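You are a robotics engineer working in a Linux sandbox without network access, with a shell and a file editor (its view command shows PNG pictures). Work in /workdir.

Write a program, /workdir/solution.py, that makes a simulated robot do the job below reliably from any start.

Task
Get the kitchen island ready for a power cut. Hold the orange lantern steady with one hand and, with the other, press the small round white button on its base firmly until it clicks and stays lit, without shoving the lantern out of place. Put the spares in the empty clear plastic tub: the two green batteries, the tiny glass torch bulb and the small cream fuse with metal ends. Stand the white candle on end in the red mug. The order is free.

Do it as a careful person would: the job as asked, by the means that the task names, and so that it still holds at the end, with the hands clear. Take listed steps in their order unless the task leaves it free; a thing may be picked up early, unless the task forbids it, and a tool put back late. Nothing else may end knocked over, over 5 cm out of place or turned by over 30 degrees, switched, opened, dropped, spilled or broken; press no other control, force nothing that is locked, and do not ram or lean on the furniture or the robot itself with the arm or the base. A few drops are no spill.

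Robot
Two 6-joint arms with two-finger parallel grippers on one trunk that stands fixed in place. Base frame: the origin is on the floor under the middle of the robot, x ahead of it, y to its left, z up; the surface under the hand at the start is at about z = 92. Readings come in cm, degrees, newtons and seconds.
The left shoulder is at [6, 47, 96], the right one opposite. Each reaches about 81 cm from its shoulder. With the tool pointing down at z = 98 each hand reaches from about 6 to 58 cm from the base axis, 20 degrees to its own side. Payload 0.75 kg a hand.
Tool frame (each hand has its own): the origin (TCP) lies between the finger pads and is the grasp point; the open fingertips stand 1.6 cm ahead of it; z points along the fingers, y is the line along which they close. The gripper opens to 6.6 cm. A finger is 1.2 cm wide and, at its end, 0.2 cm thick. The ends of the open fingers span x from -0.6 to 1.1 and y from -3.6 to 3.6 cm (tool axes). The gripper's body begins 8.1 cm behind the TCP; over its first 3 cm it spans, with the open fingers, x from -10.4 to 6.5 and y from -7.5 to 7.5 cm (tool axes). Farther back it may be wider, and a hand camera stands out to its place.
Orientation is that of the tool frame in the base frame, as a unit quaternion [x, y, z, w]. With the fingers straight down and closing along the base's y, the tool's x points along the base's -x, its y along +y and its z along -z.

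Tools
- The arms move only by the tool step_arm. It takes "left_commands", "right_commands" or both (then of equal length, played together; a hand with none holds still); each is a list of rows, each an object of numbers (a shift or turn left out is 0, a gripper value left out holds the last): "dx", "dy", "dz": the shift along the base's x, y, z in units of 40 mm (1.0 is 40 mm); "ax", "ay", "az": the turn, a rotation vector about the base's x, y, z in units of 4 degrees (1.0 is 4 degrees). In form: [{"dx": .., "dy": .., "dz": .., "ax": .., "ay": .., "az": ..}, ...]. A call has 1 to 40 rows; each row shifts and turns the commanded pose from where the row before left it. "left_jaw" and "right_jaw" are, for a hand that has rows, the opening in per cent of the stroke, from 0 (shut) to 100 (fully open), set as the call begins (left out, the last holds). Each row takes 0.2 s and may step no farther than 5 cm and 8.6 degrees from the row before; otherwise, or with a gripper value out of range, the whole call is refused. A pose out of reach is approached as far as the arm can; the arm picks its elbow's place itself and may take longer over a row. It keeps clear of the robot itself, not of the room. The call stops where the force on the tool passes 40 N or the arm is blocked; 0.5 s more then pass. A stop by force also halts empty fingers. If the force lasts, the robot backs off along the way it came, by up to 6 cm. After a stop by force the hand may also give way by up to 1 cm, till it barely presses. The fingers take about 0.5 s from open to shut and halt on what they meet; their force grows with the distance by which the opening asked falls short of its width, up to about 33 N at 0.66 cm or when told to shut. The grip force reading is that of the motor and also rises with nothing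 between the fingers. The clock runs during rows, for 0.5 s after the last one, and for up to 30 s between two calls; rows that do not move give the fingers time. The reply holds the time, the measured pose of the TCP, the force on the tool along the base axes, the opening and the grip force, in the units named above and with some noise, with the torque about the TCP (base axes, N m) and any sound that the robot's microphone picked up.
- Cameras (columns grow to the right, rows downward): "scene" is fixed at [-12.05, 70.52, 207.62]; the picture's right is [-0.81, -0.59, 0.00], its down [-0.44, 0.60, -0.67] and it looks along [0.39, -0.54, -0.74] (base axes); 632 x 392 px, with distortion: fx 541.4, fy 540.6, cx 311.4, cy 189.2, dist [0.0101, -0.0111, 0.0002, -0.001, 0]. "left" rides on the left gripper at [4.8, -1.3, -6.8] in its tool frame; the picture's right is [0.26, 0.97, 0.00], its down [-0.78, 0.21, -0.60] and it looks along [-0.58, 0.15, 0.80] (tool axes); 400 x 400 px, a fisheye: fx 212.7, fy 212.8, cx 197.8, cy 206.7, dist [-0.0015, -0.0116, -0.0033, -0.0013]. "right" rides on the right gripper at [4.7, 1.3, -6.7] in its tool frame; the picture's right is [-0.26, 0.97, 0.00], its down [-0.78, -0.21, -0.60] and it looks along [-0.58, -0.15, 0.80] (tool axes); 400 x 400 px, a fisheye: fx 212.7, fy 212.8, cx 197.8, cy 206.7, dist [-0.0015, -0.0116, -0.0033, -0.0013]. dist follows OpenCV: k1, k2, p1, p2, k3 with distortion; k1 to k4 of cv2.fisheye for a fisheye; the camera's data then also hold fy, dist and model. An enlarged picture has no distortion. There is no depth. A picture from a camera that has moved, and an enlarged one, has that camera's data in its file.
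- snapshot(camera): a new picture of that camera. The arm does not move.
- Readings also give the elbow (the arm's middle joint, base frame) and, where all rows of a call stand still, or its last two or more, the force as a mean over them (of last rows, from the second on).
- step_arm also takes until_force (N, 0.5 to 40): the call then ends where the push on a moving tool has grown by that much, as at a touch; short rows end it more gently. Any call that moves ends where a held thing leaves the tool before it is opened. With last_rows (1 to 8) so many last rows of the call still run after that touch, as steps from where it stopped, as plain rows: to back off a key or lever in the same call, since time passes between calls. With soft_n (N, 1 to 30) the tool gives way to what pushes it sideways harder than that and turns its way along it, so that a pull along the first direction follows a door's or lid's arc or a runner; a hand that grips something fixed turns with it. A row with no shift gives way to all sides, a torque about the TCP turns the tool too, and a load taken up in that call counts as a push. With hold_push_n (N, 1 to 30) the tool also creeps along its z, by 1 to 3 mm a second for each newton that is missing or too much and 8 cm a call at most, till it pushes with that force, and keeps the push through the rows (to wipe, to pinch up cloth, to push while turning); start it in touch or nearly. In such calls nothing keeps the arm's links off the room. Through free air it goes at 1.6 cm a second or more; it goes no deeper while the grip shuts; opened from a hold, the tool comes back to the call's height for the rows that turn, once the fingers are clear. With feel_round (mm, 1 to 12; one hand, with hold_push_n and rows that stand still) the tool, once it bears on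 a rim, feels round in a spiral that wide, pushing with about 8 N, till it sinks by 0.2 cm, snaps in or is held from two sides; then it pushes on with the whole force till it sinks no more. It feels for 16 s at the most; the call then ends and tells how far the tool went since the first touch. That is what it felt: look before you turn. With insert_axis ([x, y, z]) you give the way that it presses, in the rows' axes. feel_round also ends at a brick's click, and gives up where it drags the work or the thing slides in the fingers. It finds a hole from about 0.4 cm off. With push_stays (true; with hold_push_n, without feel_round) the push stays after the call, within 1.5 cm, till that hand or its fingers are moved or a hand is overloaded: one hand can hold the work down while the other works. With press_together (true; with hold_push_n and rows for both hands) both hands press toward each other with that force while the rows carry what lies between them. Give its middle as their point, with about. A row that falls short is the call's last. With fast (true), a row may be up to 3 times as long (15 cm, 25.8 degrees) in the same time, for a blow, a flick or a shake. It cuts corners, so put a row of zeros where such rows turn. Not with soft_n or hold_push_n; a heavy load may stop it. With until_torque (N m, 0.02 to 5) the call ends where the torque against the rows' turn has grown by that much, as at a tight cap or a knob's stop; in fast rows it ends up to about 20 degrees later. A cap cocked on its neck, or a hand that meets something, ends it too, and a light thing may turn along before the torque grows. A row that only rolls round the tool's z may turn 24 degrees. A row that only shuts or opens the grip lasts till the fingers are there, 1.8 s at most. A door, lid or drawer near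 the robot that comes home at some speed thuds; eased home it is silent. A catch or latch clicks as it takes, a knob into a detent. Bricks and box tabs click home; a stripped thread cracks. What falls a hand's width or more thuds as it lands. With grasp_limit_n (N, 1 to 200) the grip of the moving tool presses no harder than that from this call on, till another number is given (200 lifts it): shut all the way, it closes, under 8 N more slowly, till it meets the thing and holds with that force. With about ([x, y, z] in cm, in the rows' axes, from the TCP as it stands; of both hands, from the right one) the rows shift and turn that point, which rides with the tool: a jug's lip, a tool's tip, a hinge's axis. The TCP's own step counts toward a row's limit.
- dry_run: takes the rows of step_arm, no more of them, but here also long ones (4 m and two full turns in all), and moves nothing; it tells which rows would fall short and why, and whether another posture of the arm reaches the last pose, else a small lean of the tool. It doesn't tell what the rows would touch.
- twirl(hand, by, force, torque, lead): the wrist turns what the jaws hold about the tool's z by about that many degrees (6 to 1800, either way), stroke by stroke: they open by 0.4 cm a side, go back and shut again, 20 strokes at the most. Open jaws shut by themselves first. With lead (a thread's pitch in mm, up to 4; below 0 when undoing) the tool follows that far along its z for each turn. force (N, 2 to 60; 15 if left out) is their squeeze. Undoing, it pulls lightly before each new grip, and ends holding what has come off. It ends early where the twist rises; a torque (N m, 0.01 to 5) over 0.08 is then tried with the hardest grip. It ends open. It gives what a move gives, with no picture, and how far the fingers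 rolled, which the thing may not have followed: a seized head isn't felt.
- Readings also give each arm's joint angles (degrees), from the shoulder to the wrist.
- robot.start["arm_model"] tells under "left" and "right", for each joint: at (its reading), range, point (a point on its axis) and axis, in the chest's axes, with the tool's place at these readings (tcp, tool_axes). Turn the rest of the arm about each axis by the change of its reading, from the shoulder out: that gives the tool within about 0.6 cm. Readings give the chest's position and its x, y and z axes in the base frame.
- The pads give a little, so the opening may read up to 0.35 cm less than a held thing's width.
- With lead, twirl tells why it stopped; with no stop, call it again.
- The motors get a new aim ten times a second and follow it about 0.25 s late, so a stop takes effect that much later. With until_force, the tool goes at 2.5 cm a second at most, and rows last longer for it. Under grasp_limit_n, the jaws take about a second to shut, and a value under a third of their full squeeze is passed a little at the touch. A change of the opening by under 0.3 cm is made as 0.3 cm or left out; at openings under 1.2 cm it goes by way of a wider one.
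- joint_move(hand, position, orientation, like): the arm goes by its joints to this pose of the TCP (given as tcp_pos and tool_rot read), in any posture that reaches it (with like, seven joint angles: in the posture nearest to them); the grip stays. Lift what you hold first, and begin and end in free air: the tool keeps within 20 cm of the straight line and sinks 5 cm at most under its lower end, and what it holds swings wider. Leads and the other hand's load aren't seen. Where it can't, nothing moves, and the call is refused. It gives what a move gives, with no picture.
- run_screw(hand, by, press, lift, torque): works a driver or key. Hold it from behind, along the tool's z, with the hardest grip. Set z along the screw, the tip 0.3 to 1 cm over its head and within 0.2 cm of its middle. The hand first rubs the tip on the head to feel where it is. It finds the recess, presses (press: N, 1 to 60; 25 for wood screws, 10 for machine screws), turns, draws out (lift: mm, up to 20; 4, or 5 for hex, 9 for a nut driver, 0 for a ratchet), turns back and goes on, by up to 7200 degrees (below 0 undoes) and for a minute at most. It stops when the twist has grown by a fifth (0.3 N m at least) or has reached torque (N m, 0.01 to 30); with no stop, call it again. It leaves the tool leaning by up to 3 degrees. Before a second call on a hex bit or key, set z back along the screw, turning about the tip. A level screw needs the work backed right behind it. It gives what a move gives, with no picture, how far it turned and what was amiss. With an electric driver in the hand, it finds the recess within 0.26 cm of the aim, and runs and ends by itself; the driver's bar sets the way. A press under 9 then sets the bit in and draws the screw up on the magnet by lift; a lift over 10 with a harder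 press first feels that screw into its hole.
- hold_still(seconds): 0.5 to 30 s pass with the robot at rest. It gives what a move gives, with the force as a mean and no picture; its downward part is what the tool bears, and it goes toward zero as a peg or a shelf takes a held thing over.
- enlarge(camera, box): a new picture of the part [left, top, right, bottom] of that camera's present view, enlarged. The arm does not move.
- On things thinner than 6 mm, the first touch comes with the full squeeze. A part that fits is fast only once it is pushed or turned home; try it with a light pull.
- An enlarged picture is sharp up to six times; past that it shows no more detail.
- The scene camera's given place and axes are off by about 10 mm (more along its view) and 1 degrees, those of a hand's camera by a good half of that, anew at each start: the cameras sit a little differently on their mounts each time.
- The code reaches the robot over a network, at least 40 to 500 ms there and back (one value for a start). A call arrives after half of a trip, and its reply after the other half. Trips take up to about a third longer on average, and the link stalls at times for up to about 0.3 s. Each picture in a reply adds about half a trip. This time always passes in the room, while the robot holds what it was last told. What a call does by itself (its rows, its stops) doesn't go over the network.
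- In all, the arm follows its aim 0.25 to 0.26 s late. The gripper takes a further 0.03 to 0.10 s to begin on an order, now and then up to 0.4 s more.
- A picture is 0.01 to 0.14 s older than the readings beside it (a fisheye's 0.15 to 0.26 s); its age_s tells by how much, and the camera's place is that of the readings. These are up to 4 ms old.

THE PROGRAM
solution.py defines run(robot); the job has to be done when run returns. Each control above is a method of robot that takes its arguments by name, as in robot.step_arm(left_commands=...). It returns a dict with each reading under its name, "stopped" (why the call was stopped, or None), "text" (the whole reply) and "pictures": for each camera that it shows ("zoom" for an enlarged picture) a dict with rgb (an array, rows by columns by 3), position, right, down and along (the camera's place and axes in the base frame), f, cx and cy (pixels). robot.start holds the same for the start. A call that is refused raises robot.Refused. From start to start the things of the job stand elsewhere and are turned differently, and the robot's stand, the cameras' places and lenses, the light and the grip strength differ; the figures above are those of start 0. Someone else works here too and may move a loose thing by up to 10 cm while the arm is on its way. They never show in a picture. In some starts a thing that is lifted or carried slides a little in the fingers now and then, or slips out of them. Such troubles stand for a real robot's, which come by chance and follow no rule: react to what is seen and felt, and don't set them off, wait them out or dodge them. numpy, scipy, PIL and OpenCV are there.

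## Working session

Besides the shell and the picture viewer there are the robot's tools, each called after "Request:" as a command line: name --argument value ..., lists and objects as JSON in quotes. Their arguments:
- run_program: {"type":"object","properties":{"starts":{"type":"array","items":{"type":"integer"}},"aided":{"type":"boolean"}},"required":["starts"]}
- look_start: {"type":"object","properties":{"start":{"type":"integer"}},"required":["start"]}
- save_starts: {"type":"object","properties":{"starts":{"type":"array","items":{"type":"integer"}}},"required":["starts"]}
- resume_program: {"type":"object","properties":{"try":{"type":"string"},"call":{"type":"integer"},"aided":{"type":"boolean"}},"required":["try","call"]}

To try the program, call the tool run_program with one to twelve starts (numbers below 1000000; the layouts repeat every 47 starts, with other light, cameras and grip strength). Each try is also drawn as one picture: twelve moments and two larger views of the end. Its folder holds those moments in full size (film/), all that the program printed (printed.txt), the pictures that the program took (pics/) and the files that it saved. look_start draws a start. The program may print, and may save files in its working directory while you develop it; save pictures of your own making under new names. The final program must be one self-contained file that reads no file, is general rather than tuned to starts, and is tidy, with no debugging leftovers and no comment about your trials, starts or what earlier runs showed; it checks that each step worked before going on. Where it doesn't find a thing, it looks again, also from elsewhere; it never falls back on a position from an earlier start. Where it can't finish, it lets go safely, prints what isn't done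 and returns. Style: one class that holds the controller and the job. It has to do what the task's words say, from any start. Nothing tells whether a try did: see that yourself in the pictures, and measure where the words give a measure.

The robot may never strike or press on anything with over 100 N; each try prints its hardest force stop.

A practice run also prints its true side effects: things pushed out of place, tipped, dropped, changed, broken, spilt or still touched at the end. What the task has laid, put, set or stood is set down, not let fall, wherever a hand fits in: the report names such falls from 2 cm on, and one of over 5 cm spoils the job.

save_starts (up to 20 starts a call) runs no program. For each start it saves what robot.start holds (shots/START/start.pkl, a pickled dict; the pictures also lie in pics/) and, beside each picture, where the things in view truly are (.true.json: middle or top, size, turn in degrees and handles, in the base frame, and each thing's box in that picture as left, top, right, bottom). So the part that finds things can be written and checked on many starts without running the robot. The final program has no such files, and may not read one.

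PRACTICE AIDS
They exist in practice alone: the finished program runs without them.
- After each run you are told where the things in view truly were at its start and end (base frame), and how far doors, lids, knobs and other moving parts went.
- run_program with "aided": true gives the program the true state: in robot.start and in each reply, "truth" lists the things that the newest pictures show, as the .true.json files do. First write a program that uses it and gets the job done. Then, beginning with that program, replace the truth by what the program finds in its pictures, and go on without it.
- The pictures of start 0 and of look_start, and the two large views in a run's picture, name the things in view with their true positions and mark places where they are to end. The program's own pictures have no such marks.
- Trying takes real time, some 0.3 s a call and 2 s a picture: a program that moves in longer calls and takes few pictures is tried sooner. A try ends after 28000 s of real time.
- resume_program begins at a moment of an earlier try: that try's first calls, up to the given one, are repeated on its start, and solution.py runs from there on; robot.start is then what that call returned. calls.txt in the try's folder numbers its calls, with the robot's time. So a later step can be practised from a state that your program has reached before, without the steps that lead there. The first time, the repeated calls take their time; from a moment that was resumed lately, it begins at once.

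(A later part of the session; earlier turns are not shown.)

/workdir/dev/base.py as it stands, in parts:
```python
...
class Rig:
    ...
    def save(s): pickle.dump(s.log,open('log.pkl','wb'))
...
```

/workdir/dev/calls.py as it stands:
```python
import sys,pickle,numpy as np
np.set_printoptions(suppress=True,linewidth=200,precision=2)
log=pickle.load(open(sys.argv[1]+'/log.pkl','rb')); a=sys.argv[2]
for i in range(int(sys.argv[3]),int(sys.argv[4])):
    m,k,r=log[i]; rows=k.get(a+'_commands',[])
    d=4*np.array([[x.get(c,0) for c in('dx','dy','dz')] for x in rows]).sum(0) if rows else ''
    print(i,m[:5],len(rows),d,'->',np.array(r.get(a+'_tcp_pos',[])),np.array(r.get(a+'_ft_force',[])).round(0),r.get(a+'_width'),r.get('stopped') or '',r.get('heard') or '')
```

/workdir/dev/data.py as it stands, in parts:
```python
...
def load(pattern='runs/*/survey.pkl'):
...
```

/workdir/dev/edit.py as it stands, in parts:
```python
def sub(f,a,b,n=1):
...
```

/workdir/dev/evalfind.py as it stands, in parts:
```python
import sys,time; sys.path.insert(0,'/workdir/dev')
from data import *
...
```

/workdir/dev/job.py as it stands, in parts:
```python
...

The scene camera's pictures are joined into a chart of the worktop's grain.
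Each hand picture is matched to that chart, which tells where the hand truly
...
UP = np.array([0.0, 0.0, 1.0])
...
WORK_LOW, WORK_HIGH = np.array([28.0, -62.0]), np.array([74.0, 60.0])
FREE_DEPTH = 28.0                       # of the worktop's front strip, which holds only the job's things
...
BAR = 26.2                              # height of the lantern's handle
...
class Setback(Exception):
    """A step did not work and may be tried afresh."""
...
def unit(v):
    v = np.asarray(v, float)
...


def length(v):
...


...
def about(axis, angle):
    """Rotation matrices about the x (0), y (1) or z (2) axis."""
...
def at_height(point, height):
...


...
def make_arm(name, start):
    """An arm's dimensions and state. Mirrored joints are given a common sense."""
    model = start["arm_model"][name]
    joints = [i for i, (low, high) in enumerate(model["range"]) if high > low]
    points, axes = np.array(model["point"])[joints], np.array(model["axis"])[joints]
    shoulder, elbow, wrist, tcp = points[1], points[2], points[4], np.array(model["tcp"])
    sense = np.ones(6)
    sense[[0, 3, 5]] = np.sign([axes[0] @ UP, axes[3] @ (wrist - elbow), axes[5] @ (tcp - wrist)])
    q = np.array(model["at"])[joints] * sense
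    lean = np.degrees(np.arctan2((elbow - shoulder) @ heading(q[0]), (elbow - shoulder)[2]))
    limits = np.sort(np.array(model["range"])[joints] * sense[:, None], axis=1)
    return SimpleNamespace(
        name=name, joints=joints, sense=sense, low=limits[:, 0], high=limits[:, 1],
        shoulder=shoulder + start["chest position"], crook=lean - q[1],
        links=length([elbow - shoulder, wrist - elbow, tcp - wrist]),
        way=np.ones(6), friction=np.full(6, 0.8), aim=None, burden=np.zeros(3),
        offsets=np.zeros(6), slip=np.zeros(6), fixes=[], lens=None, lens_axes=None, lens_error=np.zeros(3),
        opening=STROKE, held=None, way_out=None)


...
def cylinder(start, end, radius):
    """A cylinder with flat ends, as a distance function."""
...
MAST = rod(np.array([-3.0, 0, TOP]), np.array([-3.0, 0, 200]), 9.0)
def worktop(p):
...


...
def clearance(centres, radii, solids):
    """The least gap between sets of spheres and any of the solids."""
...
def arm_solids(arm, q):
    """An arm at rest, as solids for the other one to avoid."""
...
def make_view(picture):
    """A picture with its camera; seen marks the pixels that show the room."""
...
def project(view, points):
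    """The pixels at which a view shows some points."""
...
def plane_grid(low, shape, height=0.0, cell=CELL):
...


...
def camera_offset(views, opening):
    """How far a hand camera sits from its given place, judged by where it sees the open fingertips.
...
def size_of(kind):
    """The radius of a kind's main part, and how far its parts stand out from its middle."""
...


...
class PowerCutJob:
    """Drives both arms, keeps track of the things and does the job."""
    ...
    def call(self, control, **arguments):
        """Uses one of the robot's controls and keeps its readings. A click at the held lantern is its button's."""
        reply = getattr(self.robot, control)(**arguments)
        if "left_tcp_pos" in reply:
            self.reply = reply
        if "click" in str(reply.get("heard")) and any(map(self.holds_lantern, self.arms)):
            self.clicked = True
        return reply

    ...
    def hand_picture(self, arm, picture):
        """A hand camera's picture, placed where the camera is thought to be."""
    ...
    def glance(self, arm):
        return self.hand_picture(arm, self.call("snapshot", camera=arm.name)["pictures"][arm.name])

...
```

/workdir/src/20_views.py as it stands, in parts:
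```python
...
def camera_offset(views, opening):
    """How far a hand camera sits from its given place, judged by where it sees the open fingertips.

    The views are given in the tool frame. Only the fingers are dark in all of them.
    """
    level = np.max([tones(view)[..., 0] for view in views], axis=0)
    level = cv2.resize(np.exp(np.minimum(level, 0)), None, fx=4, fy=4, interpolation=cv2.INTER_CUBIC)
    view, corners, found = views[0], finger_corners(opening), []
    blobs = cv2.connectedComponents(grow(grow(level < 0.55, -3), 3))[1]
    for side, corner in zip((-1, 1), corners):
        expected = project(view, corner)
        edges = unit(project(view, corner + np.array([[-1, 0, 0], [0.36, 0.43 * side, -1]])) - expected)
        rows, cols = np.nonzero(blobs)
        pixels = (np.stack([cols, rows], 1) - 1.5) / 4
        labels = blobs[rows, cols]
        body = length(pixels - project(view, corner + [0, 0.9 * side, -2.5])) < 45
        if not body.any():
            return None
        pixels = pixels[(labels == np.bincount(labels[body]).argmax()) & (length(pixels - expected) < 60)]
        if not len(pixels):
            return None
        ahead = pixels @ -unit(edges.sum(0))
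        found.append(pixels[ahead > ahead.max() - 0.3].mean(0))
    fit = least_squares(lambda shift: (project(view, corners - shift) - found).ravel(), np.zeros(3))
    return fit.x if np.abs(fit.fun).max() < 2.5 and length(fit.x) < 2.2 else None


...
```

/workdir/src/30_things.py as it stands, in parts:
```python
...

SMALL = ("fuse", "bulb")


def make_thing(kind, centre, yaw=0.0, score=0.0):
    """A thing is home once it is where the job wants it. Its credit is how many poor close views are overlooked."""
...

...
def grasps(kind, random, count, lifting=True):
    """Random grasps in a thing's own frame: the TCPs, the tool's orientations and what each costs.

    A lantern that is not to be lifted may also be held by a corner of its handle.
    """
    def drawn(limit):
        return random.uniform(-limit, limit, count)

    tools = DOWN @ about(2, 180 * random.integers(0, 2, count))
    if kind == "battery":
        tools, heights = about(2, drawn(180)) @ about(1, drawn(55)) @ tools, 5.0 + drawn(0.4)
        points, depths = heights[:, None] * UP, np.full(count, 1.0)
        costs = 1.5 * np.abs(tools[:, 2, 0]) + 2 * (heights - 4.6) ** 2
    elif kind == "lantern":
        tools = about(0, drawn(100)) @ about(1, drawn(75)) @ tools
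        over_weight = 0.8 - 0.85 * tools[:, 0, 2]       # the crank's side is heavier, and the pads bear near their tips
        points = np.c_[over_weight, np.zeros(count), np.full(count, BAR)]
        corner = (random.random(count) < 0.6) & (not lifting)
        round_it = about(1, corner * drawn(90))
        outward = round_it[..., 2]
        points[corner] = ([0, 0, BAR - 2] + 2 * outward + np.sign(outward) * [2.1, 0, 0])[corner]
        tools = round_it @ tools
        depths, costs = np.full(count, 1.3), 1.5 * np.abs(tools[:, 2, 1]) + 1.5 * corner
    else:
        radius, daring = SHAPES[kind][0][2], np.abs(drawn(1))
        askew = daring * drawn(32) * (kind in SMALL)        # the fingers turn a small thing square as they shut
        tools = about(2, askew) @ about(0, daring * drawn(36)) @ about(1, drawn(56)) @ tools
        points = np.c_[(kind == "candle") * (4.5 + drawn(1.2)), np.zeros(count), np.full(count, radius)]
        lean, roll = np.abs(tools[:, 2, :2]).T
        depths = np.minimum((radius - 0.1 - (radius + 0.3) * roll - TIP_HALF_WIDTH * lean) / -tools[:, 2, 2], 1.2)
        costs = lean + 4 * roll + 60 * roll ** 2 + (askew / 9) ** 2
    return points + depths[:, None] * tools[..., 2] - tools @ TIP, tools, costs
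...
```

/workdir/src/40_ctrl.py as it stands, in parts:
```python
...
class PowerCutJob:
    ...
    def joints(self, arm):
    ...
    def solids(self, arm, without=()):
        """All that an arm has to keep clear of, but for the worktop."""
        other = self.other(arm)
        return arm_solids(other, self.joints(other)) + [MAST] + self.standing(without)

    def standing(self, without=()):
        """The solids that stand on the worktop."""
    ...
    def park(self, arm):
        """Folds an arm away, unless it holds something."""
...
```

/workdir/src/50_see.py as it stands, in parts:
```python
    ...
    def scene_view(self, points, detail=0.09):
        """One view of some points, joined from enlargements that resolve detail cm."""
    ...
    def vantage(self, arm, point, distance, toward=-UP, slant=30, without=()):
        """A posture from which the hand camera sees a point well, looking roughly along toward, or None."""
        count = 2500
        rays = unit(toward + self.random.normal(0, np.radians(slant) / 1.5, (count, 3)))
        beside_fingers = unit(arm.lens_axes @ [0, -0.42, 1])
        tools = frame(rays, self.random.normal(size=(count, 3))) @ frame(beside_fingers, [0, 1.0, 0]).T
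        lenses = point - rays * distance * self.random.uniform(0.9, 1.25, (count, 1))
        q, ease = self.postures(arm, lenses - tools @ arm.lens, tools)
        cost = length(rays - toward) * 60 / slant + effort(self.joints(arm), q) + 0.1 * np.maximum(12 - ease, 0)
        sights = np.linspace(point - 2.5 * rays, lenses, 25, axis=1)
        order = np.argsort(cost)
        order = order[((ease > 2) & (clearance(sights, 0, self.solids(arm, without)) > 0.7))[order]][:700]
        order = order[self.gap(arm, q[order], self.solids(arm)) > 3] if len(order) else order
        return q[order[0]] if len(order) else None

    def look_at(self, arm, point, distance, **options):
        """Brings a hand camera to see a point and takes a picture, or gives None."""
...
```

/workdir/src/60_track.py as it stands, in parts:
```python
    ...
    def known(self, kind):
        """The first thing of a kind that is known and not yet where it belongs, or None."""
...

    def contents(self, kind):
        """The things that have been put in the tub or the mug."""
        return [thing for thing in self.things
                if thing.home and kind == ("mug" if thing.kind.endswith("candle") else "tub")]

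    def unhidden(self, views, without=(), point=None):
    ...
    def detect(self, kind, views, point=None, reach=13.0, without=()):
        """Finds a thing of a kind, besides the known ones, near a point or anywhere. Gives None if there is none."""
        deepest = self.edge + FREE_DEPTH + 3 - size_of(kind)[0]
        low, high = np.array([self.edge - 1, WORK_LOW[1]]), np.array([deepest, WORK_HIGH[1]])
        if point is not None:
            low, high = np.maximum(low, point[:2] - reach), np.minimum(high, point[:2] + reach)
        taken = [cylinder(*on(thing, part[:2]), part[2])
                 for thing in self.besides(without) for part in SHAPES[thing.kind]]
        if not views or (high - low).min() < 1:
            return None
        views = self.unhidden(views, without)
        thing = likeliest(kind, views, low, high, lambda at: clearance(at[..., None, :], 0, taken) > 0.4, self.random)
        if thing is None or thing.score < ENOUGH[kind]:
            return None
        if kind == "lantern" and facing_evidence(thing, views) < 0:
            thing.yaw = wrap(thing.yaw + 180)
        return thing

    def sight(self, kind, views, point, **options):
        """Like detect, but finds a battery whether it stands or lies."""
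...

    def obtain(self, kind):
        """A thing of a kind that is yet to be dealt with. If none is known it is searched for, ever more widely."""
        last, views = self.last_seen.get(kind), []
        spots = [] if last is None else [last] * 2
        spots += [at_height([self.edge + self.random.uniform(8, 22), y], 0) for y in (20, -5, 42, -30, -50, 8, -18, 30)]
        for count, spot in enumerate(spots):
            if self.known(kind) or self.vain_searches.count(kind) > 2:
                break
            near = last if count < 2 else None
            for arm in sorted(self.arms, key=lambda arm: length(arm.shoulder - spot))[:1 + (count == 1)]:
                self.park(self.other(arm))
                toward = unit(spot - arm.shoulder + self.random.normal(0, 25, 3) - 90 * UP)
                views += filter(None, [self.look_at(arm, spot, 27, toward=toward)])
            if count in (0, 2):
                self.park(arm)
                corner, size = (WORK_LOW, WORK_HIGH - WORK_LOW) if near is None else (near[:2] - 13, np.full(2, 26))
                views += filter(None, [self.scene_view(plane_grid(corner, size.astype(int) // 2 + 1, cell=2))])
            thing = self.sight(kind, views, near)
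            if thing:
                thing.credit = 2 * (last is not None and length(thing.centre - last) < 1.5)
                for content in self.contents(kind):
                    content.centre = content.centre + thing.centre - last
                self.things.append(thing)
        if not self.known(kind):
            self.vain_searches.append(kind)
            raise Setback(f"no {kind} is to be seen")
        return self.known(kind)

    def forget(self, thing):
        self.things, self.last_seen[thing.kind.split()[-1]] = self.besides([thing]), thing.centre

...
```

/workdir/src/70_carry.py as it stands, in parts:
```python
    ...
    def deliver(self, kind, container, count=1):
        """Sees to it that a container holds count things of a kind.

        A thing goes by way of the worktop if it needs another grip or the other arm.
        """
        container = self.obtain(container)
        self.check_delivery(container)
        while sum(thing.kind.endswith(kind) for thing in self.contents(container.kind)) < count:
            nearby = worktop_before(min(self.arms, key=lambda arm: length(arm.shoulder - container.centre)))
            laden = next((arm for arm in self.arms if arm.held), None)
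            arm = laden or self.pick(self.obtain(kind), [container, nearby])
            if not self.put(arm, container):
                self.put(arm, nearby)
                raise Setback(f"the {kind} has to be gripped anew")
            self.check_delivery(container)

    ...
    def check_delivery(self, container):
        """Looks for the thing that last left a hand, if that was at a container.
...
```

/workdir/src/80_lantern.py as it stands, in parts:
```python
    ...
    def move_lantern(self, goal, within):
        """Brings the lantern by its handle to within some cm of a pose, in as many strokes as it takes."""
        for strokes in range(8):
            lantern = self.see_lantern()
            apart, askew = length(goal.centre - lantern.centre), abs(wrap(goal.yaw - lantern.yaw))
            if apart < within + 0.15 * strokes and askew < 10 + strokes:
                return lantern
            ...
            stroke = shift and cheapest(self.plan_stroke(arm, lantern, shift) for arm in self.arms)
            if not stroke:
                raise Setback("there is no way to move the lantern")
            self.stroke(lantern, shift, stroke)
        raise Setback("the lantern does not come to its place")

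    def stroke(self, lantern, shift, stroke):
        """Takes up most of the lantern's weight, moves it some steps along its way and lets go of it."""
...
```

View /tmp/a.png

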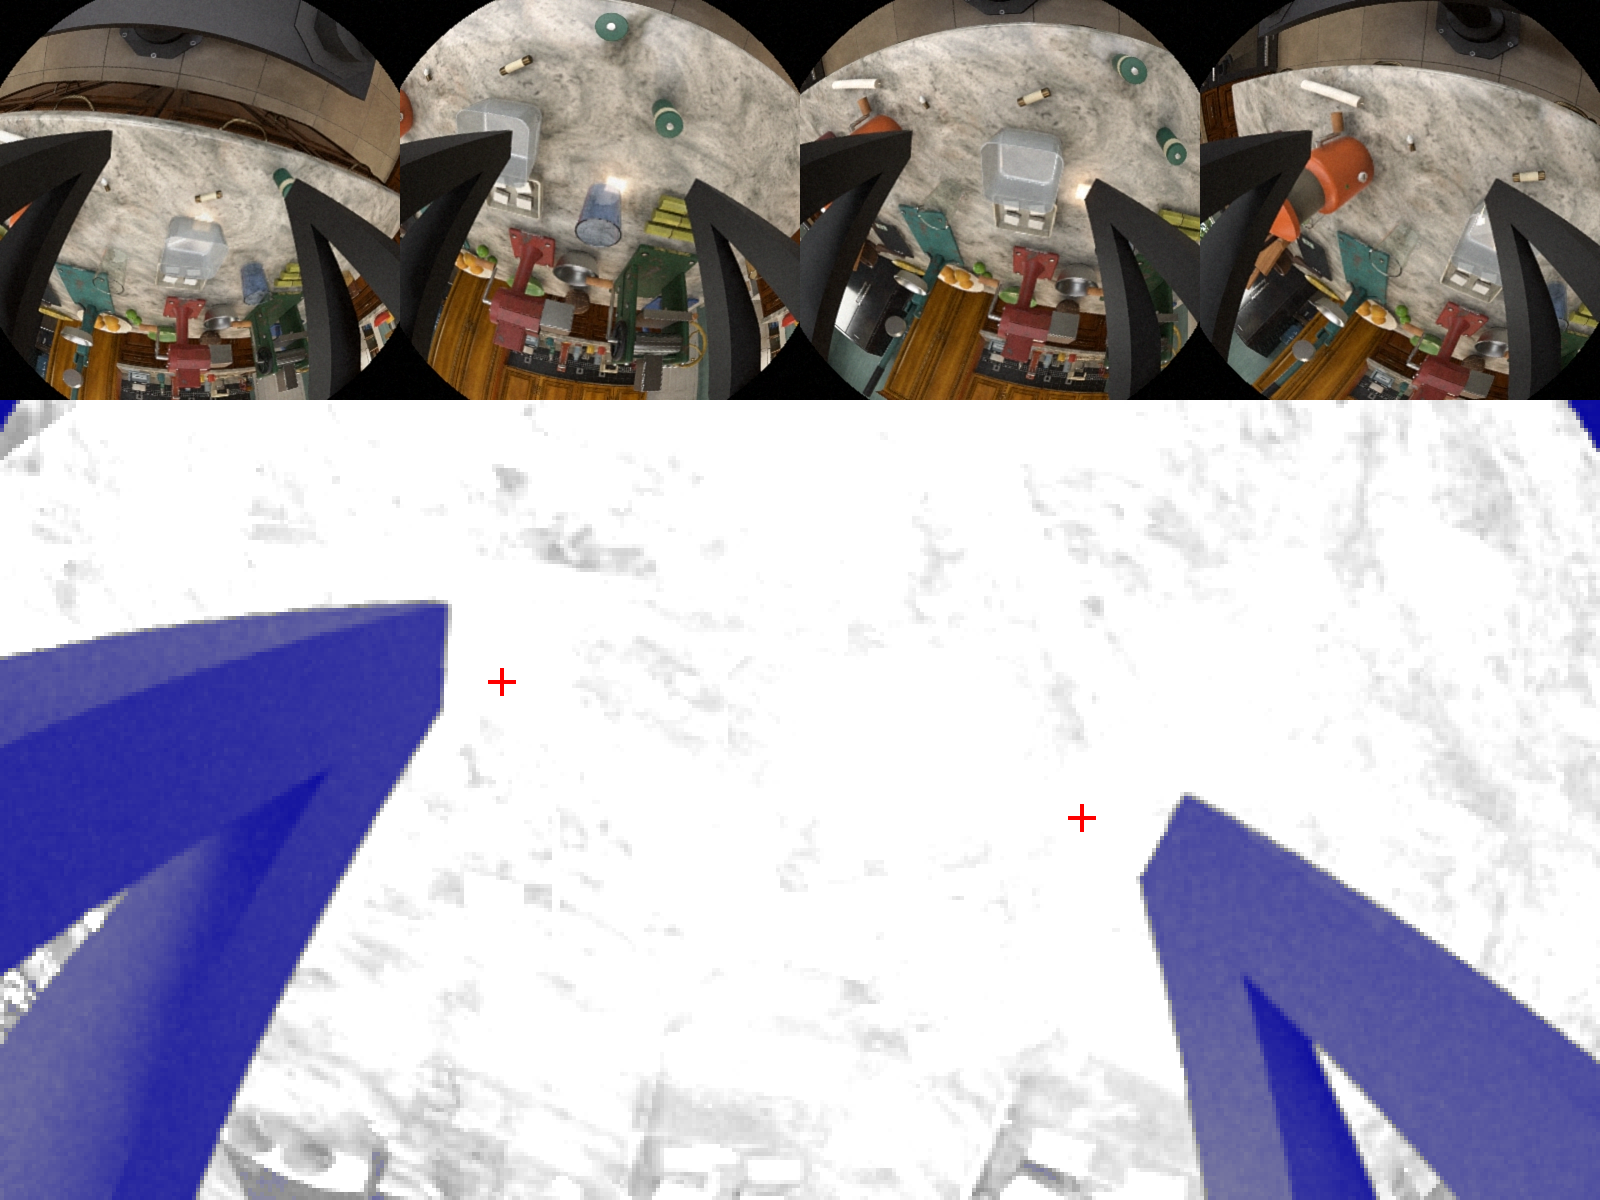

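```bash
cd /tmp; cat > /tmp/r199b.py <<'E'
import sys,pickle,glob,re; sys.path.insert(0,'/workdir/dev')
import job,harness
from job import *
ls=job.least_squares
def spy(*a,**k):
    r=ls(*a,**k); spy.r=r; return r
job.least_squares=spy
for f in sorted(glob.glob('/workdir/runs/02[4-7]*/log.pkl')):
    log=pickle.load(open(f,'rb')); start=log[0][2]
    J=PowerCutJob(SimpleNamespace(start=start)); out=''
    for arm in J.arms:
        vs=[J.hand_picture(arm,start['pictures'][arm.name])]
        for n,k,r in log[1:30]:
            if n=='snapshot' and k['camera']==arm.name and len(vs)<4: J.reply=[x for _,_,x in log[:[id(y) for _,_,y in log].index(id(r))] if 'left_tcp_pos' in x][-1]; vs.append(J.hand_picture(arm,r['pictures'][arm.name]))
        vs=[SimpleNamespace(**{**vars(view), "position": arm.lens, "axes": arm.lens_axes}) for view in vs]
        e=camera_offset(vs,6.6); out+=f' | {len(vs)} {spy.r.x@arm.lens_axes} {length(spy.r.x):.1f} res {np.abs(spy.r.fun).max():.1f}'+(' FAIL' if e is None else '')
    print(f.split('/')[3][4:],out)
E
python3 /tmp/r199b.py 2>&1 | cut -c1-130
```

```text
start14  | 4 [-0.22 -0.33  1.24] 1.3 res 0.5 | 4 [-0.25  0.12  0.37] 0.5 res 0.2
start16  | 4 [ 0.07  0.27 -0.33] 0.4 res 0.8 | 3 [-0.08 -0.07 -0.14] 0.2 res 0.3
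start17  | 4 [-0.18  0.25  0.73] 0.8 res 1.2 | 3 [ 0.11  0.06 -0.5 ] 0.5 res 0.3
start21  | 4 [ 0.56  0.98 -0.78] 1.4 res 0.6 | 4 [0.07 0.03 0.69] 0.7 res 0.6
start49  | 4 [0.26 0.01 0.31] 0.4 res 0.1 | 4 [ 0.05  0.31 -0.37] 0.5 res 0.5
start52  | 4 [ 0.27 -0.24  0.8 ] 0.9 res 0.1 | 4 [-0.49 -0.24  1.  ] 1.1 res 0.1
start55  | 4 [-0.57  0.04 -0.54] 0.8 res 0.3 | 4 [-0.19 -0.01  0.64] 0.7 res 0.2
start76  | 4 [-0.11  0.05  0.8 ] 0.8 res 1.0 | 4 [-0.38  0.13  0.05] 0.4 res 0.1
start105  | 4 [ 0.1  -0.31 -0.79] 0.9 res 0.5 | 4 [ 0.86 -0.12 -0.02] 0.9 res 0.5
start112  | 4 [0.42 0.24 0.47] 0.7 res 0.0 | 4 [0.12 0.43 0.1 ] 0.5 res 0.7
start113  | 4 [ 0.08  0.3  -0.83] 0.9 res 0.3 | 4 [ 0.04 -0.5   0.16] 0.5 res 0.3
start114  | 4 [ 0.37  0.03 -0.77] 0.9 res 0.4 | 4 [-0.32  0.1   0.22] 0.4 res 0.5
start116  | 4 [-0.08  0.36 -0.03] 0.4 res 1.2 | 4 [-0.31 -0.42  0.19] 0.6 res 0.0
start117  | 4 [-0.24  0.16  0.14] 0.3 res 0.2 | 4 [ 0.64 -0.27  0.16] 0.7 res 0.8
start121  | 4 [ 0.07  0.46 -0.11] 0.5 res 0.1 | 3 [ 0.24 -0.45 -0.09] 0.5 res 0.9
start122  | 4 [0.02 0.07 0.61] 0.6 res 0.1 | 4 [ 0.97  0.66 -0.7 ] 1.4 res 1.0
start97  | 4 [0.15 0.29 0.67] 0.7 res 0.2 | 4 [0.5  0.46 0.31] 0.7 res 0.3
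start98  | 4 [-0.01  0.33  1.74] 1.8 res 0.7 | 3 [0.78 0.01 0.16] 0.8 res 0.5
start113  | 4 [ 0.08  0.31 -0.84] 0.9 res 0.3 | 4 [ 0.04 -0.51  0.17] 0.5 res 0.3
start141  | 4 [ 0.01  0.1  -0.08] 0.1 res 0.3 | 4 [ 0.38 -0.22 -0.88] 1.0 res 0.2
start151  | 4 [-0.13  0.23 -0.48] 0.5 res 0.4 | 4 [-0.26  0.22  0.09] 0.4 res 0.5
start154  | 4 [-0.09  0.65  0.8 ] 1.0 res 0.0 | 4 [ 0.08 -0.01 -0.27] 0.3 res 0.1
start165  | 4 [-0.54 -0.63 -0.01] 0.8 res 0.1 | 3 [-0.15  0.5  -0.49] 0.7 res 0.6
start171  | 4 [-0.33 -0.64  0.17] 0.7 res 0.6 | 3 [-0.35  0.04 -0.27] 0.4 res 0.1
start173  | 4 [ 0.04  0.12 -0.53] 0.5 res 0.6 | 3 [-0.17 -0.42 -0.74] 0.9 res 0.1
start174  | 4 [-0.21  0.3  -0.53] 0.6 res 0.2 | 4 [0.18 0.06 0.37] 0.4 res 0.3
start189  | 4 [ 0.02  0.58 -0.67] 0.9 res 0.5 | 4 [ 0.73  0.16 -0.41] 0.9 res 0.3
start190  | 4 [-0.11 -0.21  0.3 ] 0.4 res 0.2 | 4 [ 0.15 -0.02  0.43] 0.5 res 0.7
start191  | 4 [0.33 0.27 0.35] 0.6 res 0.7 | 4 [ 0.23  0.46 -0.19] 0.6 res 1.2
start192  | 4 [-0.1   0.11 -0.8 ] 0.8 res 0.2 | 3 [-0.19  0.12 -0.64] 0.7 res 0.2
start193  | 4 [ 0.41  0.1  -0.68] 0.8 res 0.5 | 4 [-0.47 -0.08  0.64] 0.8 res 0.7
start194  | 4 [0.03 0.22 0.53] 0.6 res 0.2 | 4 [-0.75  0.17 -1.14] 1.4 res 0.3
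start195  | 4 [-0.47 -0.   -0.87] 1.0 res 0.3 | 4 [-0.19 -0.13 -0.18] 0.3 res 0.1
start196  | 4 [ 0.09 -0.69  0.58] 0.9 res 0.1 | 4 [-0.52 -0.22 -1.57] 1.7 res 0.2
start197  | 4 [-0.19 -0.2   0.27] 0.4 res 0.4 | 4 [-0.42  0.35  0.54] 0.8 res 0.5
start199  | 4 [-0.28  0.01  2.31] 2.3 res 0.9 FAIL | 1 [ 0.96  5.49 -7.61] 9.4 res 1.7 FAIL
start200  | 4 [-0.05  0.11 -0.49] 0.5 res 0.4 | 4 [-0.23 -0.05 -0.59] 0.6 res 0.0
start202  | 4 [-0.02 -0.37 -0.02] 0.4 res 0.2 | 4 [-0.35  0.35 -1.5 ] 1.6 res 0.3
```

```bash
cd /workdir; python3 dev/calls.py runs/027_start197 left 200 214 | cut -c1-200; python3 - <<'E'
import pickle,sys,numpy as np
from PIL import Image
import cv2
log=pickle.load(open('/workdir/runs/027_start197/log.pkl','rb'))
ims=[]
for i in (203,204,208,213):
    for j in range(i,i+1):
        r=log[j][2]
        for k,p in (r.get('pictures') or {}).items():
            print(j,log[j][0],k,p['rgb'].shape); a=p['rgb']
            if k=='scene':
                from types import SimpleNamespace
                sys.path.insert(0,'/workdir/dev'); from job import make_view,project
                c=project(make_view(p),np.array([58,-9,110.])).astype(int); a=a[max(c[1]-70,0):c[1]+70,max(c[0]-70,0):c[0]+70]
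            ims.append(cv2.resize(a,(int(a.shape[1]*600/a.shape[0]),600),interpolation=cv2.INTER_CUBIC))
W=1600; rows=[np.hstack(ims[:2]),np.hstack(ims[2:])]
rows=[np.pad(r,((0,0),(0,max(0,W-r.shape[1])),(0,0)))[:,:W] for r in rows]
Image.fromarray(np.vstack(rows)).save('/tmp/a.png')
E
```

```text
200 step_ 0  -> [ 25.57  47.6  120.4 ] [ 1. -0.  1.] 4.36  
201 step_ 3 [0. 0. 0.] -> [ 25.56  47.6  120.4 ] [ 1. -0.  2.] 3.76  
202 step_ 31 [ 24.25 -53.29   0.83] -> [ 49.98  -5.69 119.93] [-14.  18.  -4.] 3.76  
203 enlar 0  -> [] [] None  
204 snaps 0  -> [] [] None  
205 step_ 5 [ 2.46 -1.65 -2.31] -> [ 52.06  -7.65 117.73] [-17.  19.  -3.] 3.76  
206 step_ 4 [ 1.39 -0.61 -1.13] -> [ 53.41  -8.34 116.58] [-17.  21.  -3.] 3.76  
207 step_ 3 [0. 0. 0.] -> [ 53.9   -7.97 116.61] [-12.  16.  -0.] 1.04  
208 snaps 0  -> [] [] None  
209 step_ 0  -> [ 53.95  -7.99 116.61] [-6. 11. -0.] 1.04  
210 step_ 5 [ 0.68 -0.23 -2.76] -> [ 54.05  -7.97 116.6 ] [-7.  8.  8.] 1.04  
211 step_ 5 [ 0.16 -0.42 -1.9 ] -> [ 54.07  -7.97 116.59] [ 3.  0. 16.] 1.04  
212 step_ 5 [ 0.13 -0.38 -1.91] -> [ 54.11  -8.   116.51] [-8.  9. 18.] 1.04  
213 snaps 0  -> [] [] None  
203 enlarge zoom (389, 632, 3)
204 snapshot left (400, 400, 3)
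208 snapshot scene (392, 632, 3)
213 snapshot scene (392, 632, 3)
```

View /tmp/a.png

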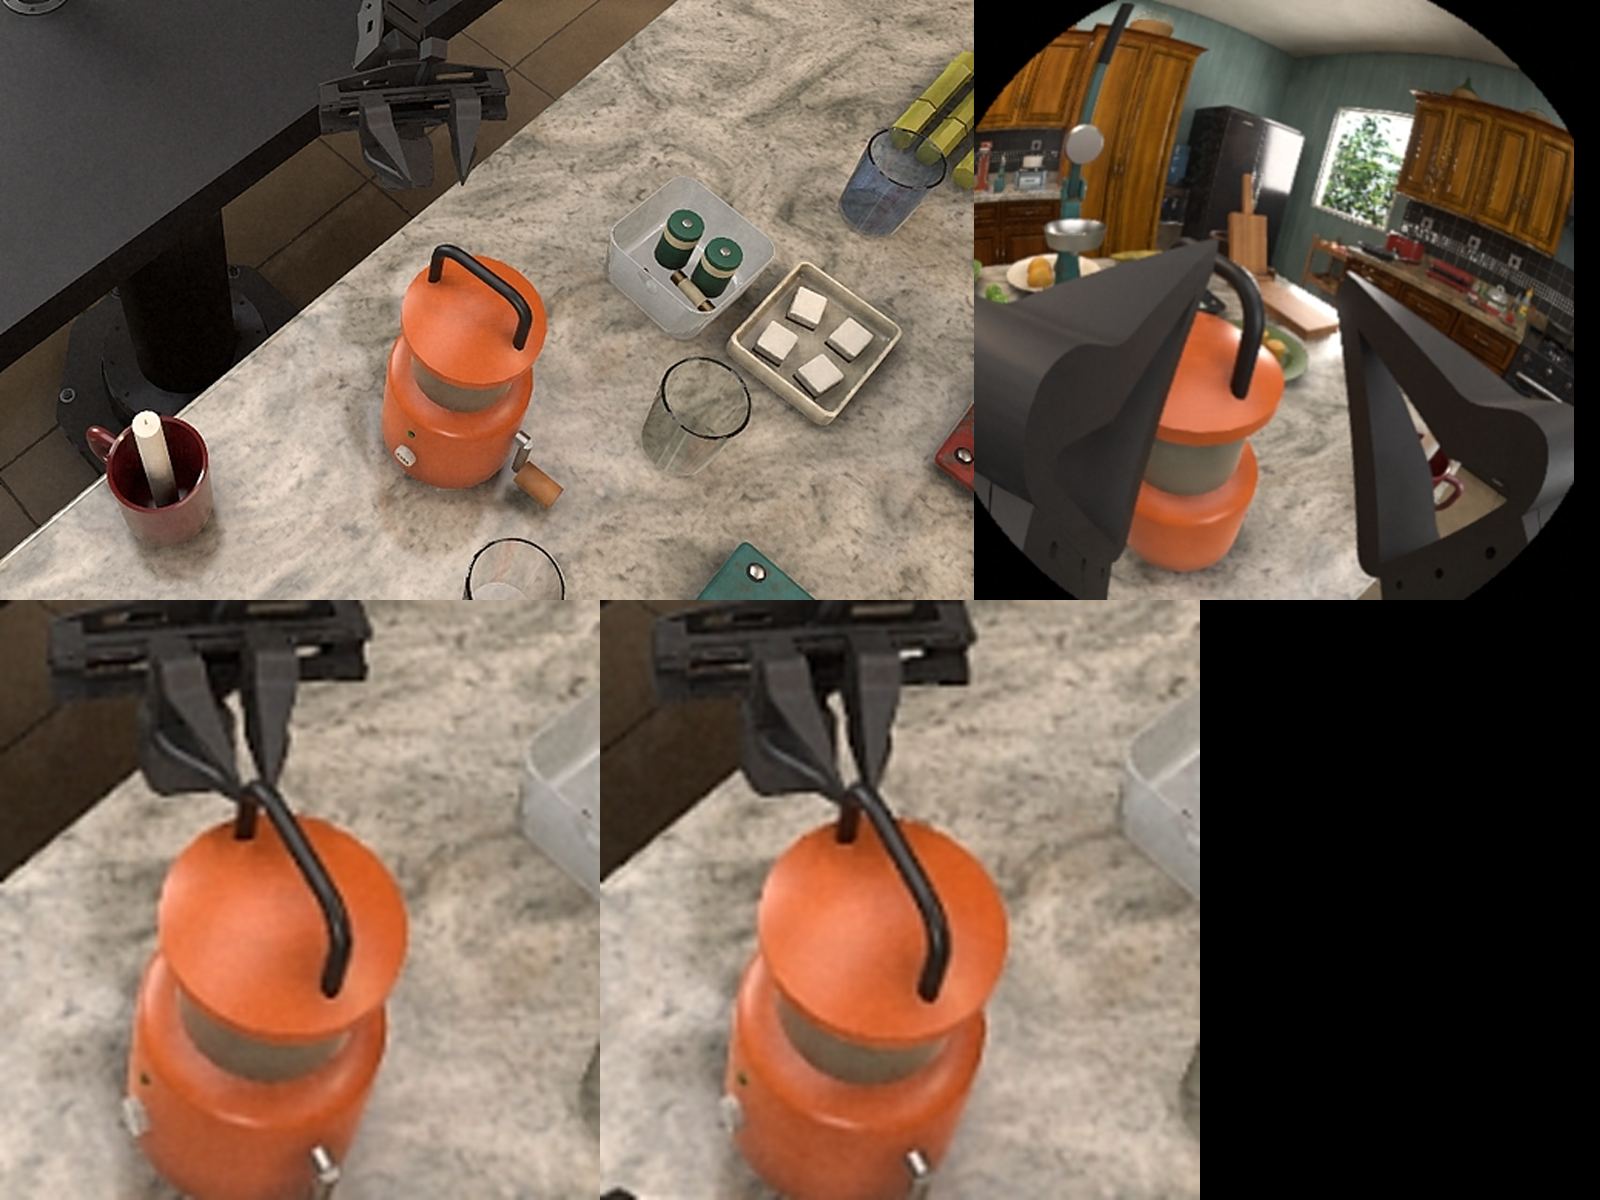

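```bash
cd /workdir; cat dev/feas4.py; grep -h "take_handle seen" -B0 runs/02[3-7]*/log.txt | wc -l; python3 - <<'E'
import glob,re
import numpy as np
for f in sorted(glob.glob('/workdir/runs/02[3-7]*/log.txt')):
    L=open(f).read().split('\n'); last=None
    for i,l in enumerate(L):
        m=re.search(r'see_lantern lantern\(([-\d.]+),([-\d.]+),0.0,([-\d]+)\) [\d.]+ err\(([-\d.]+),([-\d.]+),([-\d]+)\)',l)
        if m: v=list(map(float,m.groups())); last=(v[0]-v[3],v[1]-v[4],v[2]-v[5])
        m=re.search(r'take_handle seen .*\[\(\[([-\d.]+), ([-\d.]+), ([\d.]+)\], ([-\d.]+)',l)
        if m and last:
            j=re.search(r'tip \[ *([-\d.]+) +([-\d.]+) +([-\d.]+) *\] z \[ *([-\d.]+) +([-\d.]+) +([-\d.]+)',L[i-1])
            v=list(map(float,m.groups())); t=list(map(float,j.groups())); c=np.array(t[:3])-1.3*np.array(t[3:])
            d=(v[3]-last[2]+180)%360-180
            off=np.hypot(c[0]-last[0],c[1]-last[1])
            if abs(d)>4 or off>2.5: print(f.split('/')[3],'turn',round(d),'shift',round(np.hypot(v[0]-last[0],v[1]-last[1]),1),'off',round(off,1),'z',round(c[2],1),'askew',round((np.degrees(np.arctan2(t[4],t[3]))-last[2]+90)%180-90),t[5])
E
```

```text
import sys; sys.path.insert(0,'/workdir/dev')
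from feas import *
rng=np.random.default_rng(int(sys.argv[1]))
for s in map(int,sys.argv[2:]):
    j=make(s); t0=time.time()
    j.things=[t for t in j.things if t.kind in('lantern','tub','mug')]
    m=j.known('mug'); j.things.append(make_thing('standing candle',m.centre))
    L=j.known('lantern')
    if int(sys.argv[1]):
        for _ in range(50):
            L.yaw=rng.uniform(-180,180)
            if room_for('lantern',L.centre[None],about(2,np.array([L.yaw])),j.standing([L]))[0]>0.5: break
    P=j.lantern_place=make_thing('lantern',L.centre,L.yaw)
    g=j.pressing_pose(L); t1=time.time()-t0; p=j.plan_press(g); out=''
    if g is not L:
      for goal in (g,P):
        out+=' |'
        for n in range(8):
            if length(goal.centre-L.centre)<1+.15*n and abs(wrap(goal.yaw-L.yaw))<10+n: break
            sh=j.plan_shift(L,goal); st=sh and cheapest(j.plan_stroke(a,L,sh) for a in j.arms)
            if not st: out+=' STUCK'; break
            out+=f' [{st.arm.name[0]} {st.last}/{len(sh.yaws)-1} l{sh.lift} y{abs(st.grasp.tool[2,1]):.1f} b{st.grasp.way[0,2]:.0f}]'; L.centre,L.yaw=sh.centres[st.last],sh.yaws[st.last]
    print(f'{s:2d} e{j.edge:.0f} {t1:.0f}s L{P.centre[:2]}{P.yaw:.0f} shift {length(g.centre-P.centre):.1f} turn {wrap(g.yaw-P.yaw):.0f}',p and f'{p.presser.name} {p.cost:.1f} bend {p.posture[2]:.0f}/{p.grasp.way[0,2]:.0f}',out,flush=True)
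179
023_start10 turn 1 shift 0.1 off 3.8 z 24.7 askew 0 0.21
023_start13 turn 8 shift 1.0 off 4.7 z 24.6 askew 5 0.24
023_start29 turn -2 shift 0.2 off 4.1 z 24.4 askew 10 0.17
023_start9 turn -1 shift 0.0 off 3.6 z 24.4 askew -36 0.24
024_start52 turn 0 shift 0.0 off 3.9 z 24.1 askew -11 0.1
024_start55 turn -5 shift 0.3 off 5.4 z 24.4 askew -17 0.13
024_start76 turn -1 shift 0.1 off 3.9 z 24.0 askew -12 0.24
025_start114 turn 1 shift 0.1 off 3.6 z 25.7 askew 2 0.21
025_start117 turn -16 shift 0.8 off 3.4 z 24.8 askew -27 0.18
025_start97 turn -7 shift 0.3 off 2.2 z 26.0 askew 13 -0.31
025_start97 turn -5 shift 0.1 off 2.2 z 26.2 askew 14 -0.31
026_start141 turn -5 shift 0.2 off 2.4 z 25.7 askew 12 -0.34
026_start151 turn -1 shift 0.1 off 4.6 z 24.3 askew 8 0.27
026_start154 turn 1 shift 0.1 off 4.6 z 24.0 askew 7 0.21
027_start193 turn 0 shift 0.1 off 4.3 z 24.2 askew -12 0.24
027_start195 turn 0 shift 0.0 off 4.1 z 24.2 askew 57 0.24
027_start196 turn 0 shift 0.0 off 4.8 z 24.0 askew -25 0.15
027_start197 turn -24 shift 1.4 off 3.8 z 24.5 askew -41 0.24
```

```bash
cd /workdir; python3 dev/feas4.py 0 5 7 8 9 10 13 20 23 29 > /tmp/f0.txt; PYTHONPATH=dev python3 - <<'E'
from edit import sub
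sub('30_things.py','''        corner = (random.random(count) < 0.6) & (not lifting)
        round_it = about(1, corner * drawn(90))
        outward = round_it[..., 2]
        points[corner] = ([0, 0, BAR - 2] + 2 * outward + np.sign(outward) * [2.1, 0, 0])[corner]
        tools = round_it @ tools
        depths, costs = np.full(count, 1.3), 1.5 * np.abs(tools[:, 2, 1]) + 1.5 * corner
''','''        side = random.integers(-1, 2, count) * (not lifting)
        points = np.where(side[:, None], np.c_[4.1 * side, np.zeros(count), BAR - 2.6 + drawn(0.3)], points)
        tools = about(1, 90 * side) @ tools
        depths, costs = np.full(count, 1.3), 1.5 * np.abs(tools[:, 2, 1]) + 1.5 * np.abs(side)
''')
sub('30_things.py','may also be held by a corner of its handle','may also be held by either upright of its handle')
sub('20_views.py','np.abs(fit.fun).max() < 2.5 and length(fit.x) < 2.2','np.abs(fit.fun).max() < 3.5 and length(fit.x) < 4')
sub('60_track.py','''        deepest = self.edge + FREE_DEPTH + 3 - size_of(kind)[0]
''','''        deepest = self.edge + FREE_DEPTH + (0 if kind == "tub" else 5)      # the glasses at the back look like a tub
''')
E
bash dev/build.sh;  python3 dev/feas4.py 0 5 7 8 9 10 13 20 23 29 > /tmp/f1.txt; cat /tmp/f0.txt; echo; cat /tmp/f1.txt
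```

```text
 5 e35 3s L[50.2  7.1]-100 shift 0.0 turn 0 left 3.3 bend 110/70 
 7 e39 6s L[61.2  9. ]178 shift 0.0 turn 0 left 14.6 bend 60/42 
 8 e38 1s L[54.9 -1. ]3 shift 0.0 turn 0 right 3.7 bend 92/73 
 9 e39 1s L[57.8 -8.6]4 shift 0.0 turn 0 right 6.7 bend 74/51 
10 e34 1s L[ 50.5 -12.4]-44 shift 0.0 turn 0 right 3.6 bend 135/67 
13 e30 3s L[ 49.5 -10.9]-70 shift 0.0 turn 0 right 3.4 bend 127/74 
20 e38 2s L[56.8  4.1]-120 shift 0.0 turn 0 left 3.4 bend 109/73 
23 e34 1s L[ 49.7 -10.5]-1 shift 0.0 turn 0 right 7.7 bend 70/65 
29 e43 1s L[62.1 -1.6]-35 shift 0.0 turn 0 right 3.8 bend 96/67 

 5 e35 3s L[50.2  7.1]-100 shift 0.0 turn 0 left 3.2 bend 110/76 
 7 e39 6s L[61.2  9. ]178 shift 0.0 turn 0 left 15.1 bend 63/43 
 8 e38 2s L[54.9 -1. ]3 shift 0.0 turn 0 right 3.7 bend 92/71 
 9 e39 1s L[57.8 -8.6]4 shift 0.0 turn 0 right 6.6 bend 77/48 
10 e34 1s L[ 50.5 -12.4]-44 shift 0.0 turn 0 right 3.5 bend 136/68 
13 e30 2s L[ 49.5 -10.9]-70 shift 0.0 turn 0 right 3.3 bend 130/74 
20 e38 2s L[56.8  4.1]-120 shift 0.0 turn 0 left 3.4 bend 109/73 
23 e34 1s L[ 49.7 -10.5]-1 shift 0.0 turn 0 right 7.7 bend 121/62 
29 e43 1s L[62.1 -1.6]-35 shift 0.0 turn 0 right 3.7 bend 94/69 
```

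```bash
cd /workdir; PYTHONPATH=dev python3 - <<'E'
from edit import sub, between
sub('80_lantern.py','''            if not stroke:
                raise Setback("there is no way to move the lantern")
            self.stroke(lantern, shift, stroke)
''','''            if stroke:
                self.stroke(lantern, shift, stroke)
            elif apart < 3:     # too far away to be lifted, it may yet be turned nearly where it stands
                goal = make_thing("lantern", 0.75 * goal.centre + 0.25 * lantern.centre, goal.yaw)
            else:
                raise Setback("there is no way to move the lantern")
''')
sub('40_ctrl.py','''        """All that an arm has to keep clear of, but for the worktop."""
        other = self.other(arm)
        return arm_solids(other, self.joints(other)) + [MAST] + self.standing(without)
''','''        """All that an arm has to keep clear of, but for the worktop. A lost thing may be anywhere round its place."""
        other = self.other(arm)
        lost = [cylinder(spot, spot + 9 * UP, 15) for kind, spot in self.last_seen.items()
                if kind in TALL and self.missing(kind) and kind not in self.vain_searches]
        return arm_solids(other, self.joints(other)) + [MAST] + self.standing(without) + lost
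''')
sub('50_see.py','clearance(sights, 0, self.solids(arm, without))','clearance(sights, 0, self.standing(without))')
sub('30_things.py','''SMALL = ("fuse", "bulb")
''','''SMALL, TALL = ("fuse", "bulb"), ("lantern", "mug", "tub", "battery")
''')
s=open('src/60_track.py').read()
a=s.index('    def obtain(self, kind):'); b=s.index('    def forget(self')
s=s[:a]+'''    def search(self, kind):
        """Looks for a thing that is missing: where it was last seen, and then ever more widely."""
        last, views = self.last_seen.get(kind), []
        spots = [] if last is None else [last] * 2
        spots += [at_height([self.edge + self.random.uniform(8, 22), y], 0) for y in (20, -5, 42, -30, -50, 8, -18, 30)]
        for count, spot in enumerate(spots):
            near = last if count < 2 else None
            for arm in sorted(self.arms, key=lambda arm: length(arm.shoulder - spot))[:1 + (count == 1)]:
                self.park(self.other(arm))
                toward = unit(spot - arm.shoulder + self.random.normal(0, 25, 3) - 90 * UP)
                views += filter(None, [self.look_at(arm, spot, 27, toward=toward)])
            if count in (0, 2):
                self.park(arm)
                corner, size = (WORK_LOW, WORK_HIGH - WORK_LOW) if near is None else (near[:2] - 13, np.full(2, 26))
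                views += filter(None, [self.scene_view(plane_grid(corner, size.astype(int) // 2 + 1, cell=2))])
            thing = self.sight(kind, views, near)
            if thing:
                thing.credit = 2 * (last is not None and length(thing.centre - last) < 1.5)
                for content in self.contents(kind):
                    content.centre = content.centre + thing.centre - last
                self.things.append(thing)
                return
        self.vain_searches.append(kind)

    def obtain(self, kind):
        """A thing of a kind that is yet to be dealt with. It is searched for if none is known."""
        if not self.known(kind) and self.vain_searches.count(kind) < 3:
            self.search(kind)
        if not self.known(kind):
            raise Setback(f"no {kind} is to be seen")
        return self.known(kind)

    def find_obstacles(self):
        """Searches for the missing ones of the things that a hand could knock against."""
        for kind in TALL:
            while self.missing(kind) and kind not in self.vain_searches:
                self.search(kind)

'''+s[b:]
s=s.replace('''    def contents(self, kind):
        """The things that have been put in the tub or the mug."""
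        return [thing for thing in self.things
                if thing.home and kind == ("mug" if thing.kind.endswith("candle") else "tub")]
''','''    def missing(self, kind):
        """Whether a thing of a kind is neither known to stand somewhere nor in a hand."""
        things = self.things + [arm.held.thing for arm in self.arms if arm.held]
        return sum(thing.kind.endswith(kind) for thing in things) < (2 if kind == "battery" else 1)

    def contents(self, kind):
        """The things that have been put in the tub or the mug."""
        return [thing for thing in self.things
                if thing.home and kind == ("mug" if thing.kind.endswith("candle") else "tub")]
''')
open('src/60_track.py','w').write(s)
sub('70_carry.py','''        self.check_delivery(container)
        while sum''','''        self.check_delivery(container)
        self.find_obstacles()
        while sum''')
E
bash dev/build.sh; sed -n '/deliver battery tub/,/deliver candle/p' runs/027_start191/log.txt | cut -c1-150 | grep -v "plan \|detect\|take\|recover"; grep -B6 -A10 "tub does not show" runs/027_start196/log.txt | cut -c1-150
```

```text
  86    192s deliver battery tub
  86    192s  check_delivery tub
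  86    192s  pick battery .
  87    196s    jaw left 5.6 -> 5.6 F 0.0 tip [16.34 65.02 27.48] z [ 0.17  0.3  -0.94] q [ 61. -34.  92.  -1. 102.   1.]
  89    202s    confirm battery(45.2,40.8,0.0,0) -> battery(45.2,40.8,0.0,0) 0.00 reg err(3.2,6.7,134) z3.0 t0
  89    202s SETBACK the battery does not show where it was
  92    211s deliver battery tub
  92    211s  check_delivery tub
  92    211s  pick battery .
  94    218s    confirm battery(50.5,31.2,0.0,0) -> battery(50.7,31.2,0.0,0) 0.53 reg err(-0.1,-0.1,-123) z3.0 t0
  96    221s    confirm battery(50.7,31.2,0.0,0) -> battery(50.7,31.2,0.0,0) 0.55 reg err(-0.1,-0.1,-123) z3.0 t0
  98    225s    jaw left 0 -> 3.25 F 30.1 tip [50.94 31.53  4.32] z [ 0.28  0.28 -0.92] q [-29.  18.  84.  23.  72. -80.]
 101    229s  put left tub
 104    235s   confirm tub(54.7,14.8,0.0,61) -> tub(54.6,14.8,0.0,61) 0.77 reg err(-0.1,-0.7,91) z3.5 t0
 117    253s   lowered [ 0.12 -0.02 -0.11] width 3.25
 117    253s   release left 4.4
 118    255s    jaw left 4.4 -> 4.35 F 0.0 tip [52.93 15.1   4.74] z [ 0.36 -0.21 -0.91] q [-35.  26.  72.   3.  58.  -7.]
 121    261s  check_delivery tub
 125    273s   confirm tub(54.6,14.8,0.0,61) -> tub(54.7,14.7,0.0,62) 0.75 reg err(-0.1,-0.7,92) z3.5 t0
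 125    273s   shows_inside battery(52.7,15.2,0.0,0) True err(-0.2,-0.1,-49) z3.4 t0
 125    273s   shows_inside fuse(52.9,11.3,0.0,-28) True err(-0.1,-0.2,1) z1.1 t63
 125    273s   shows_inside bulb(55.9,12.5,0.0,-54) False err(-2.8,-2.2,-75) z1.0 t90
 127    277s deliver battery tub 2
 127    277s  check_delivery tub
 131    286s  pick battery .
 132    290s    jaw left 5.6 -> 5.57 F 0.1 tip [16.49 64.61 26.69] z [ 0.17  0.3  -0.94] q [ 59. -35.  95.   1. 101.  -1.]
 134    297s    confirm battery(41.8,34.0,0.0,0) -> battery(41.8,34.0,0.0,0) 0.52 reg err(-0.2,-0.1,134) z3.0 t0
 136    300s    confirm battery(41.8,34.0,0.0,0) -> battery(41.8,34.0,0.0,0) 0.49 reg err(-0.2,-0.1,134) z3.0 t0
 138    304s    jaw left 0 -> 3.25 F 31.3 tip [42.43 34.24  4.26] z [ 0.6   0.35 -0.72] q [-42.  -2. 122.  52.  57.  80.]
 140    307s  put left tub
 143    311s   confirm tub(54.7,14.7,0.0,62) -> tub(54.8,14.7,0.0,60) 0.87 reg err(-0.0,-0.7,90) z3.5 t0
 150    322s   lowered [0.22 0.05 0.95] width 3.25
 150    322s SETBACK the battery comes to rest too high
 156    332s SETBACK something is in the left hand's way
 158    334s deliver battery tub 2
 158    334s  check_delivery tub
 158    334s  put left tub
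 161    337s   confirm tub(54.8,14.7,0.0,60) -> tub(55.0,14.7,0.0,59) 0.92 reg err(0.1,-0.7,89) z3.5 t0
 167    347s   lowered [ 0.03 -0.14  1.1 ] width 3.25
 167    347s   release left 4.4
 168    349s    jaw left 4.4 -> 4.35 F 0.0 tip [59.09 13.98  5.86] z [ 0.67 -0.17 -0.72] q [-37.  27.  77.  27.  37. 142.]
 171    354s  check_delivery tub
 175    366s   confirm tub(55.0,14.7,0.0,59) -> tub(55.2,14.5,0.0,60) 0.78 reg err(-0.1,-0.7,91) z3.5 t0
 175    366s   shows_inside lying battery(55.4,12.9,0.0,22) True err(0.0,-0.1,-118) z2.7 t76
 175    366s   shows_inside fuse(53.2,10.8,0.0,-31) True err(-0.1,-0.3,-1) z1.1 t89
 175    366s   shows_inside bulb(60.3,16.1,0.0,68) True err(0.3,1.4,154) z1.0 t67
 175    366s   shows_inside battery(52.0,15.3,0.0,-105) True err(-0.2,-0.1,-157) z3.4 t0
 177    370s deliver candle mug
  32     75s    confirm fuse(50.9,15.2,0.0,-89) -> fuse(50.9,15.3,0.0,-90) 0.67 reg err(-0.6,-0.1,179) z0.7 t0
  34     78s    confirm fuse(50.9,15.3,0.0,-90) -> fuse(50.9,15.3,0.0,-89) 0.63 reg err(-0.6,-0.1,180) z0.7 t0
  37     83s    jaw left 0 -> 1.29 F 18.8 tip [50.95 15.35  0.06] z [ 0.06 -0.08 -0.99] q [ -34.   37.   58.   -2.   79. -123.]
  39     87s  put left tub
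  39     87s   plan left 1 grasps -> tub 13.5 at [53.47 25.69  0.97] z [ 0.26 -0.11 -0.96] roll -0.07
  42     91s   confirm tub(50.5,27.2,0.0,17) -> tub(50.5,27.2,0.0,17) 0.24 UNREG err(-7.7,0.6,-91) z3.5 t0
  42     91s SETBACK the tub does not show where it was
  42     91s recover
  44     94s  detect battery None
  44     94s deliver fuse tub
  47     98s  detect tub ('tub(57.9,26.8,0.0,-161)', 0.8, 'err(-0.3,0.2,91) z3.5 t0')
  47     98s  check_delivery tub
  47     98s  put left tub
  47     98s   plan left 1 grasps -> tub 14.7 at [57.36 23.49  1.35] z [ 0.24 -0.17 -0.96] roll -0.07
  50    103s   confirm tub(57.9,26.8,0.0,-161) -> tub(57.9,27.1,0.0,-163) 0.79 UNREG err(-0.3,0.5,89) z3.5 t0
  56    112s   lowered [-0.17 -0.14 -0.08] width 1.29
  56    112s   release left 2.4
```

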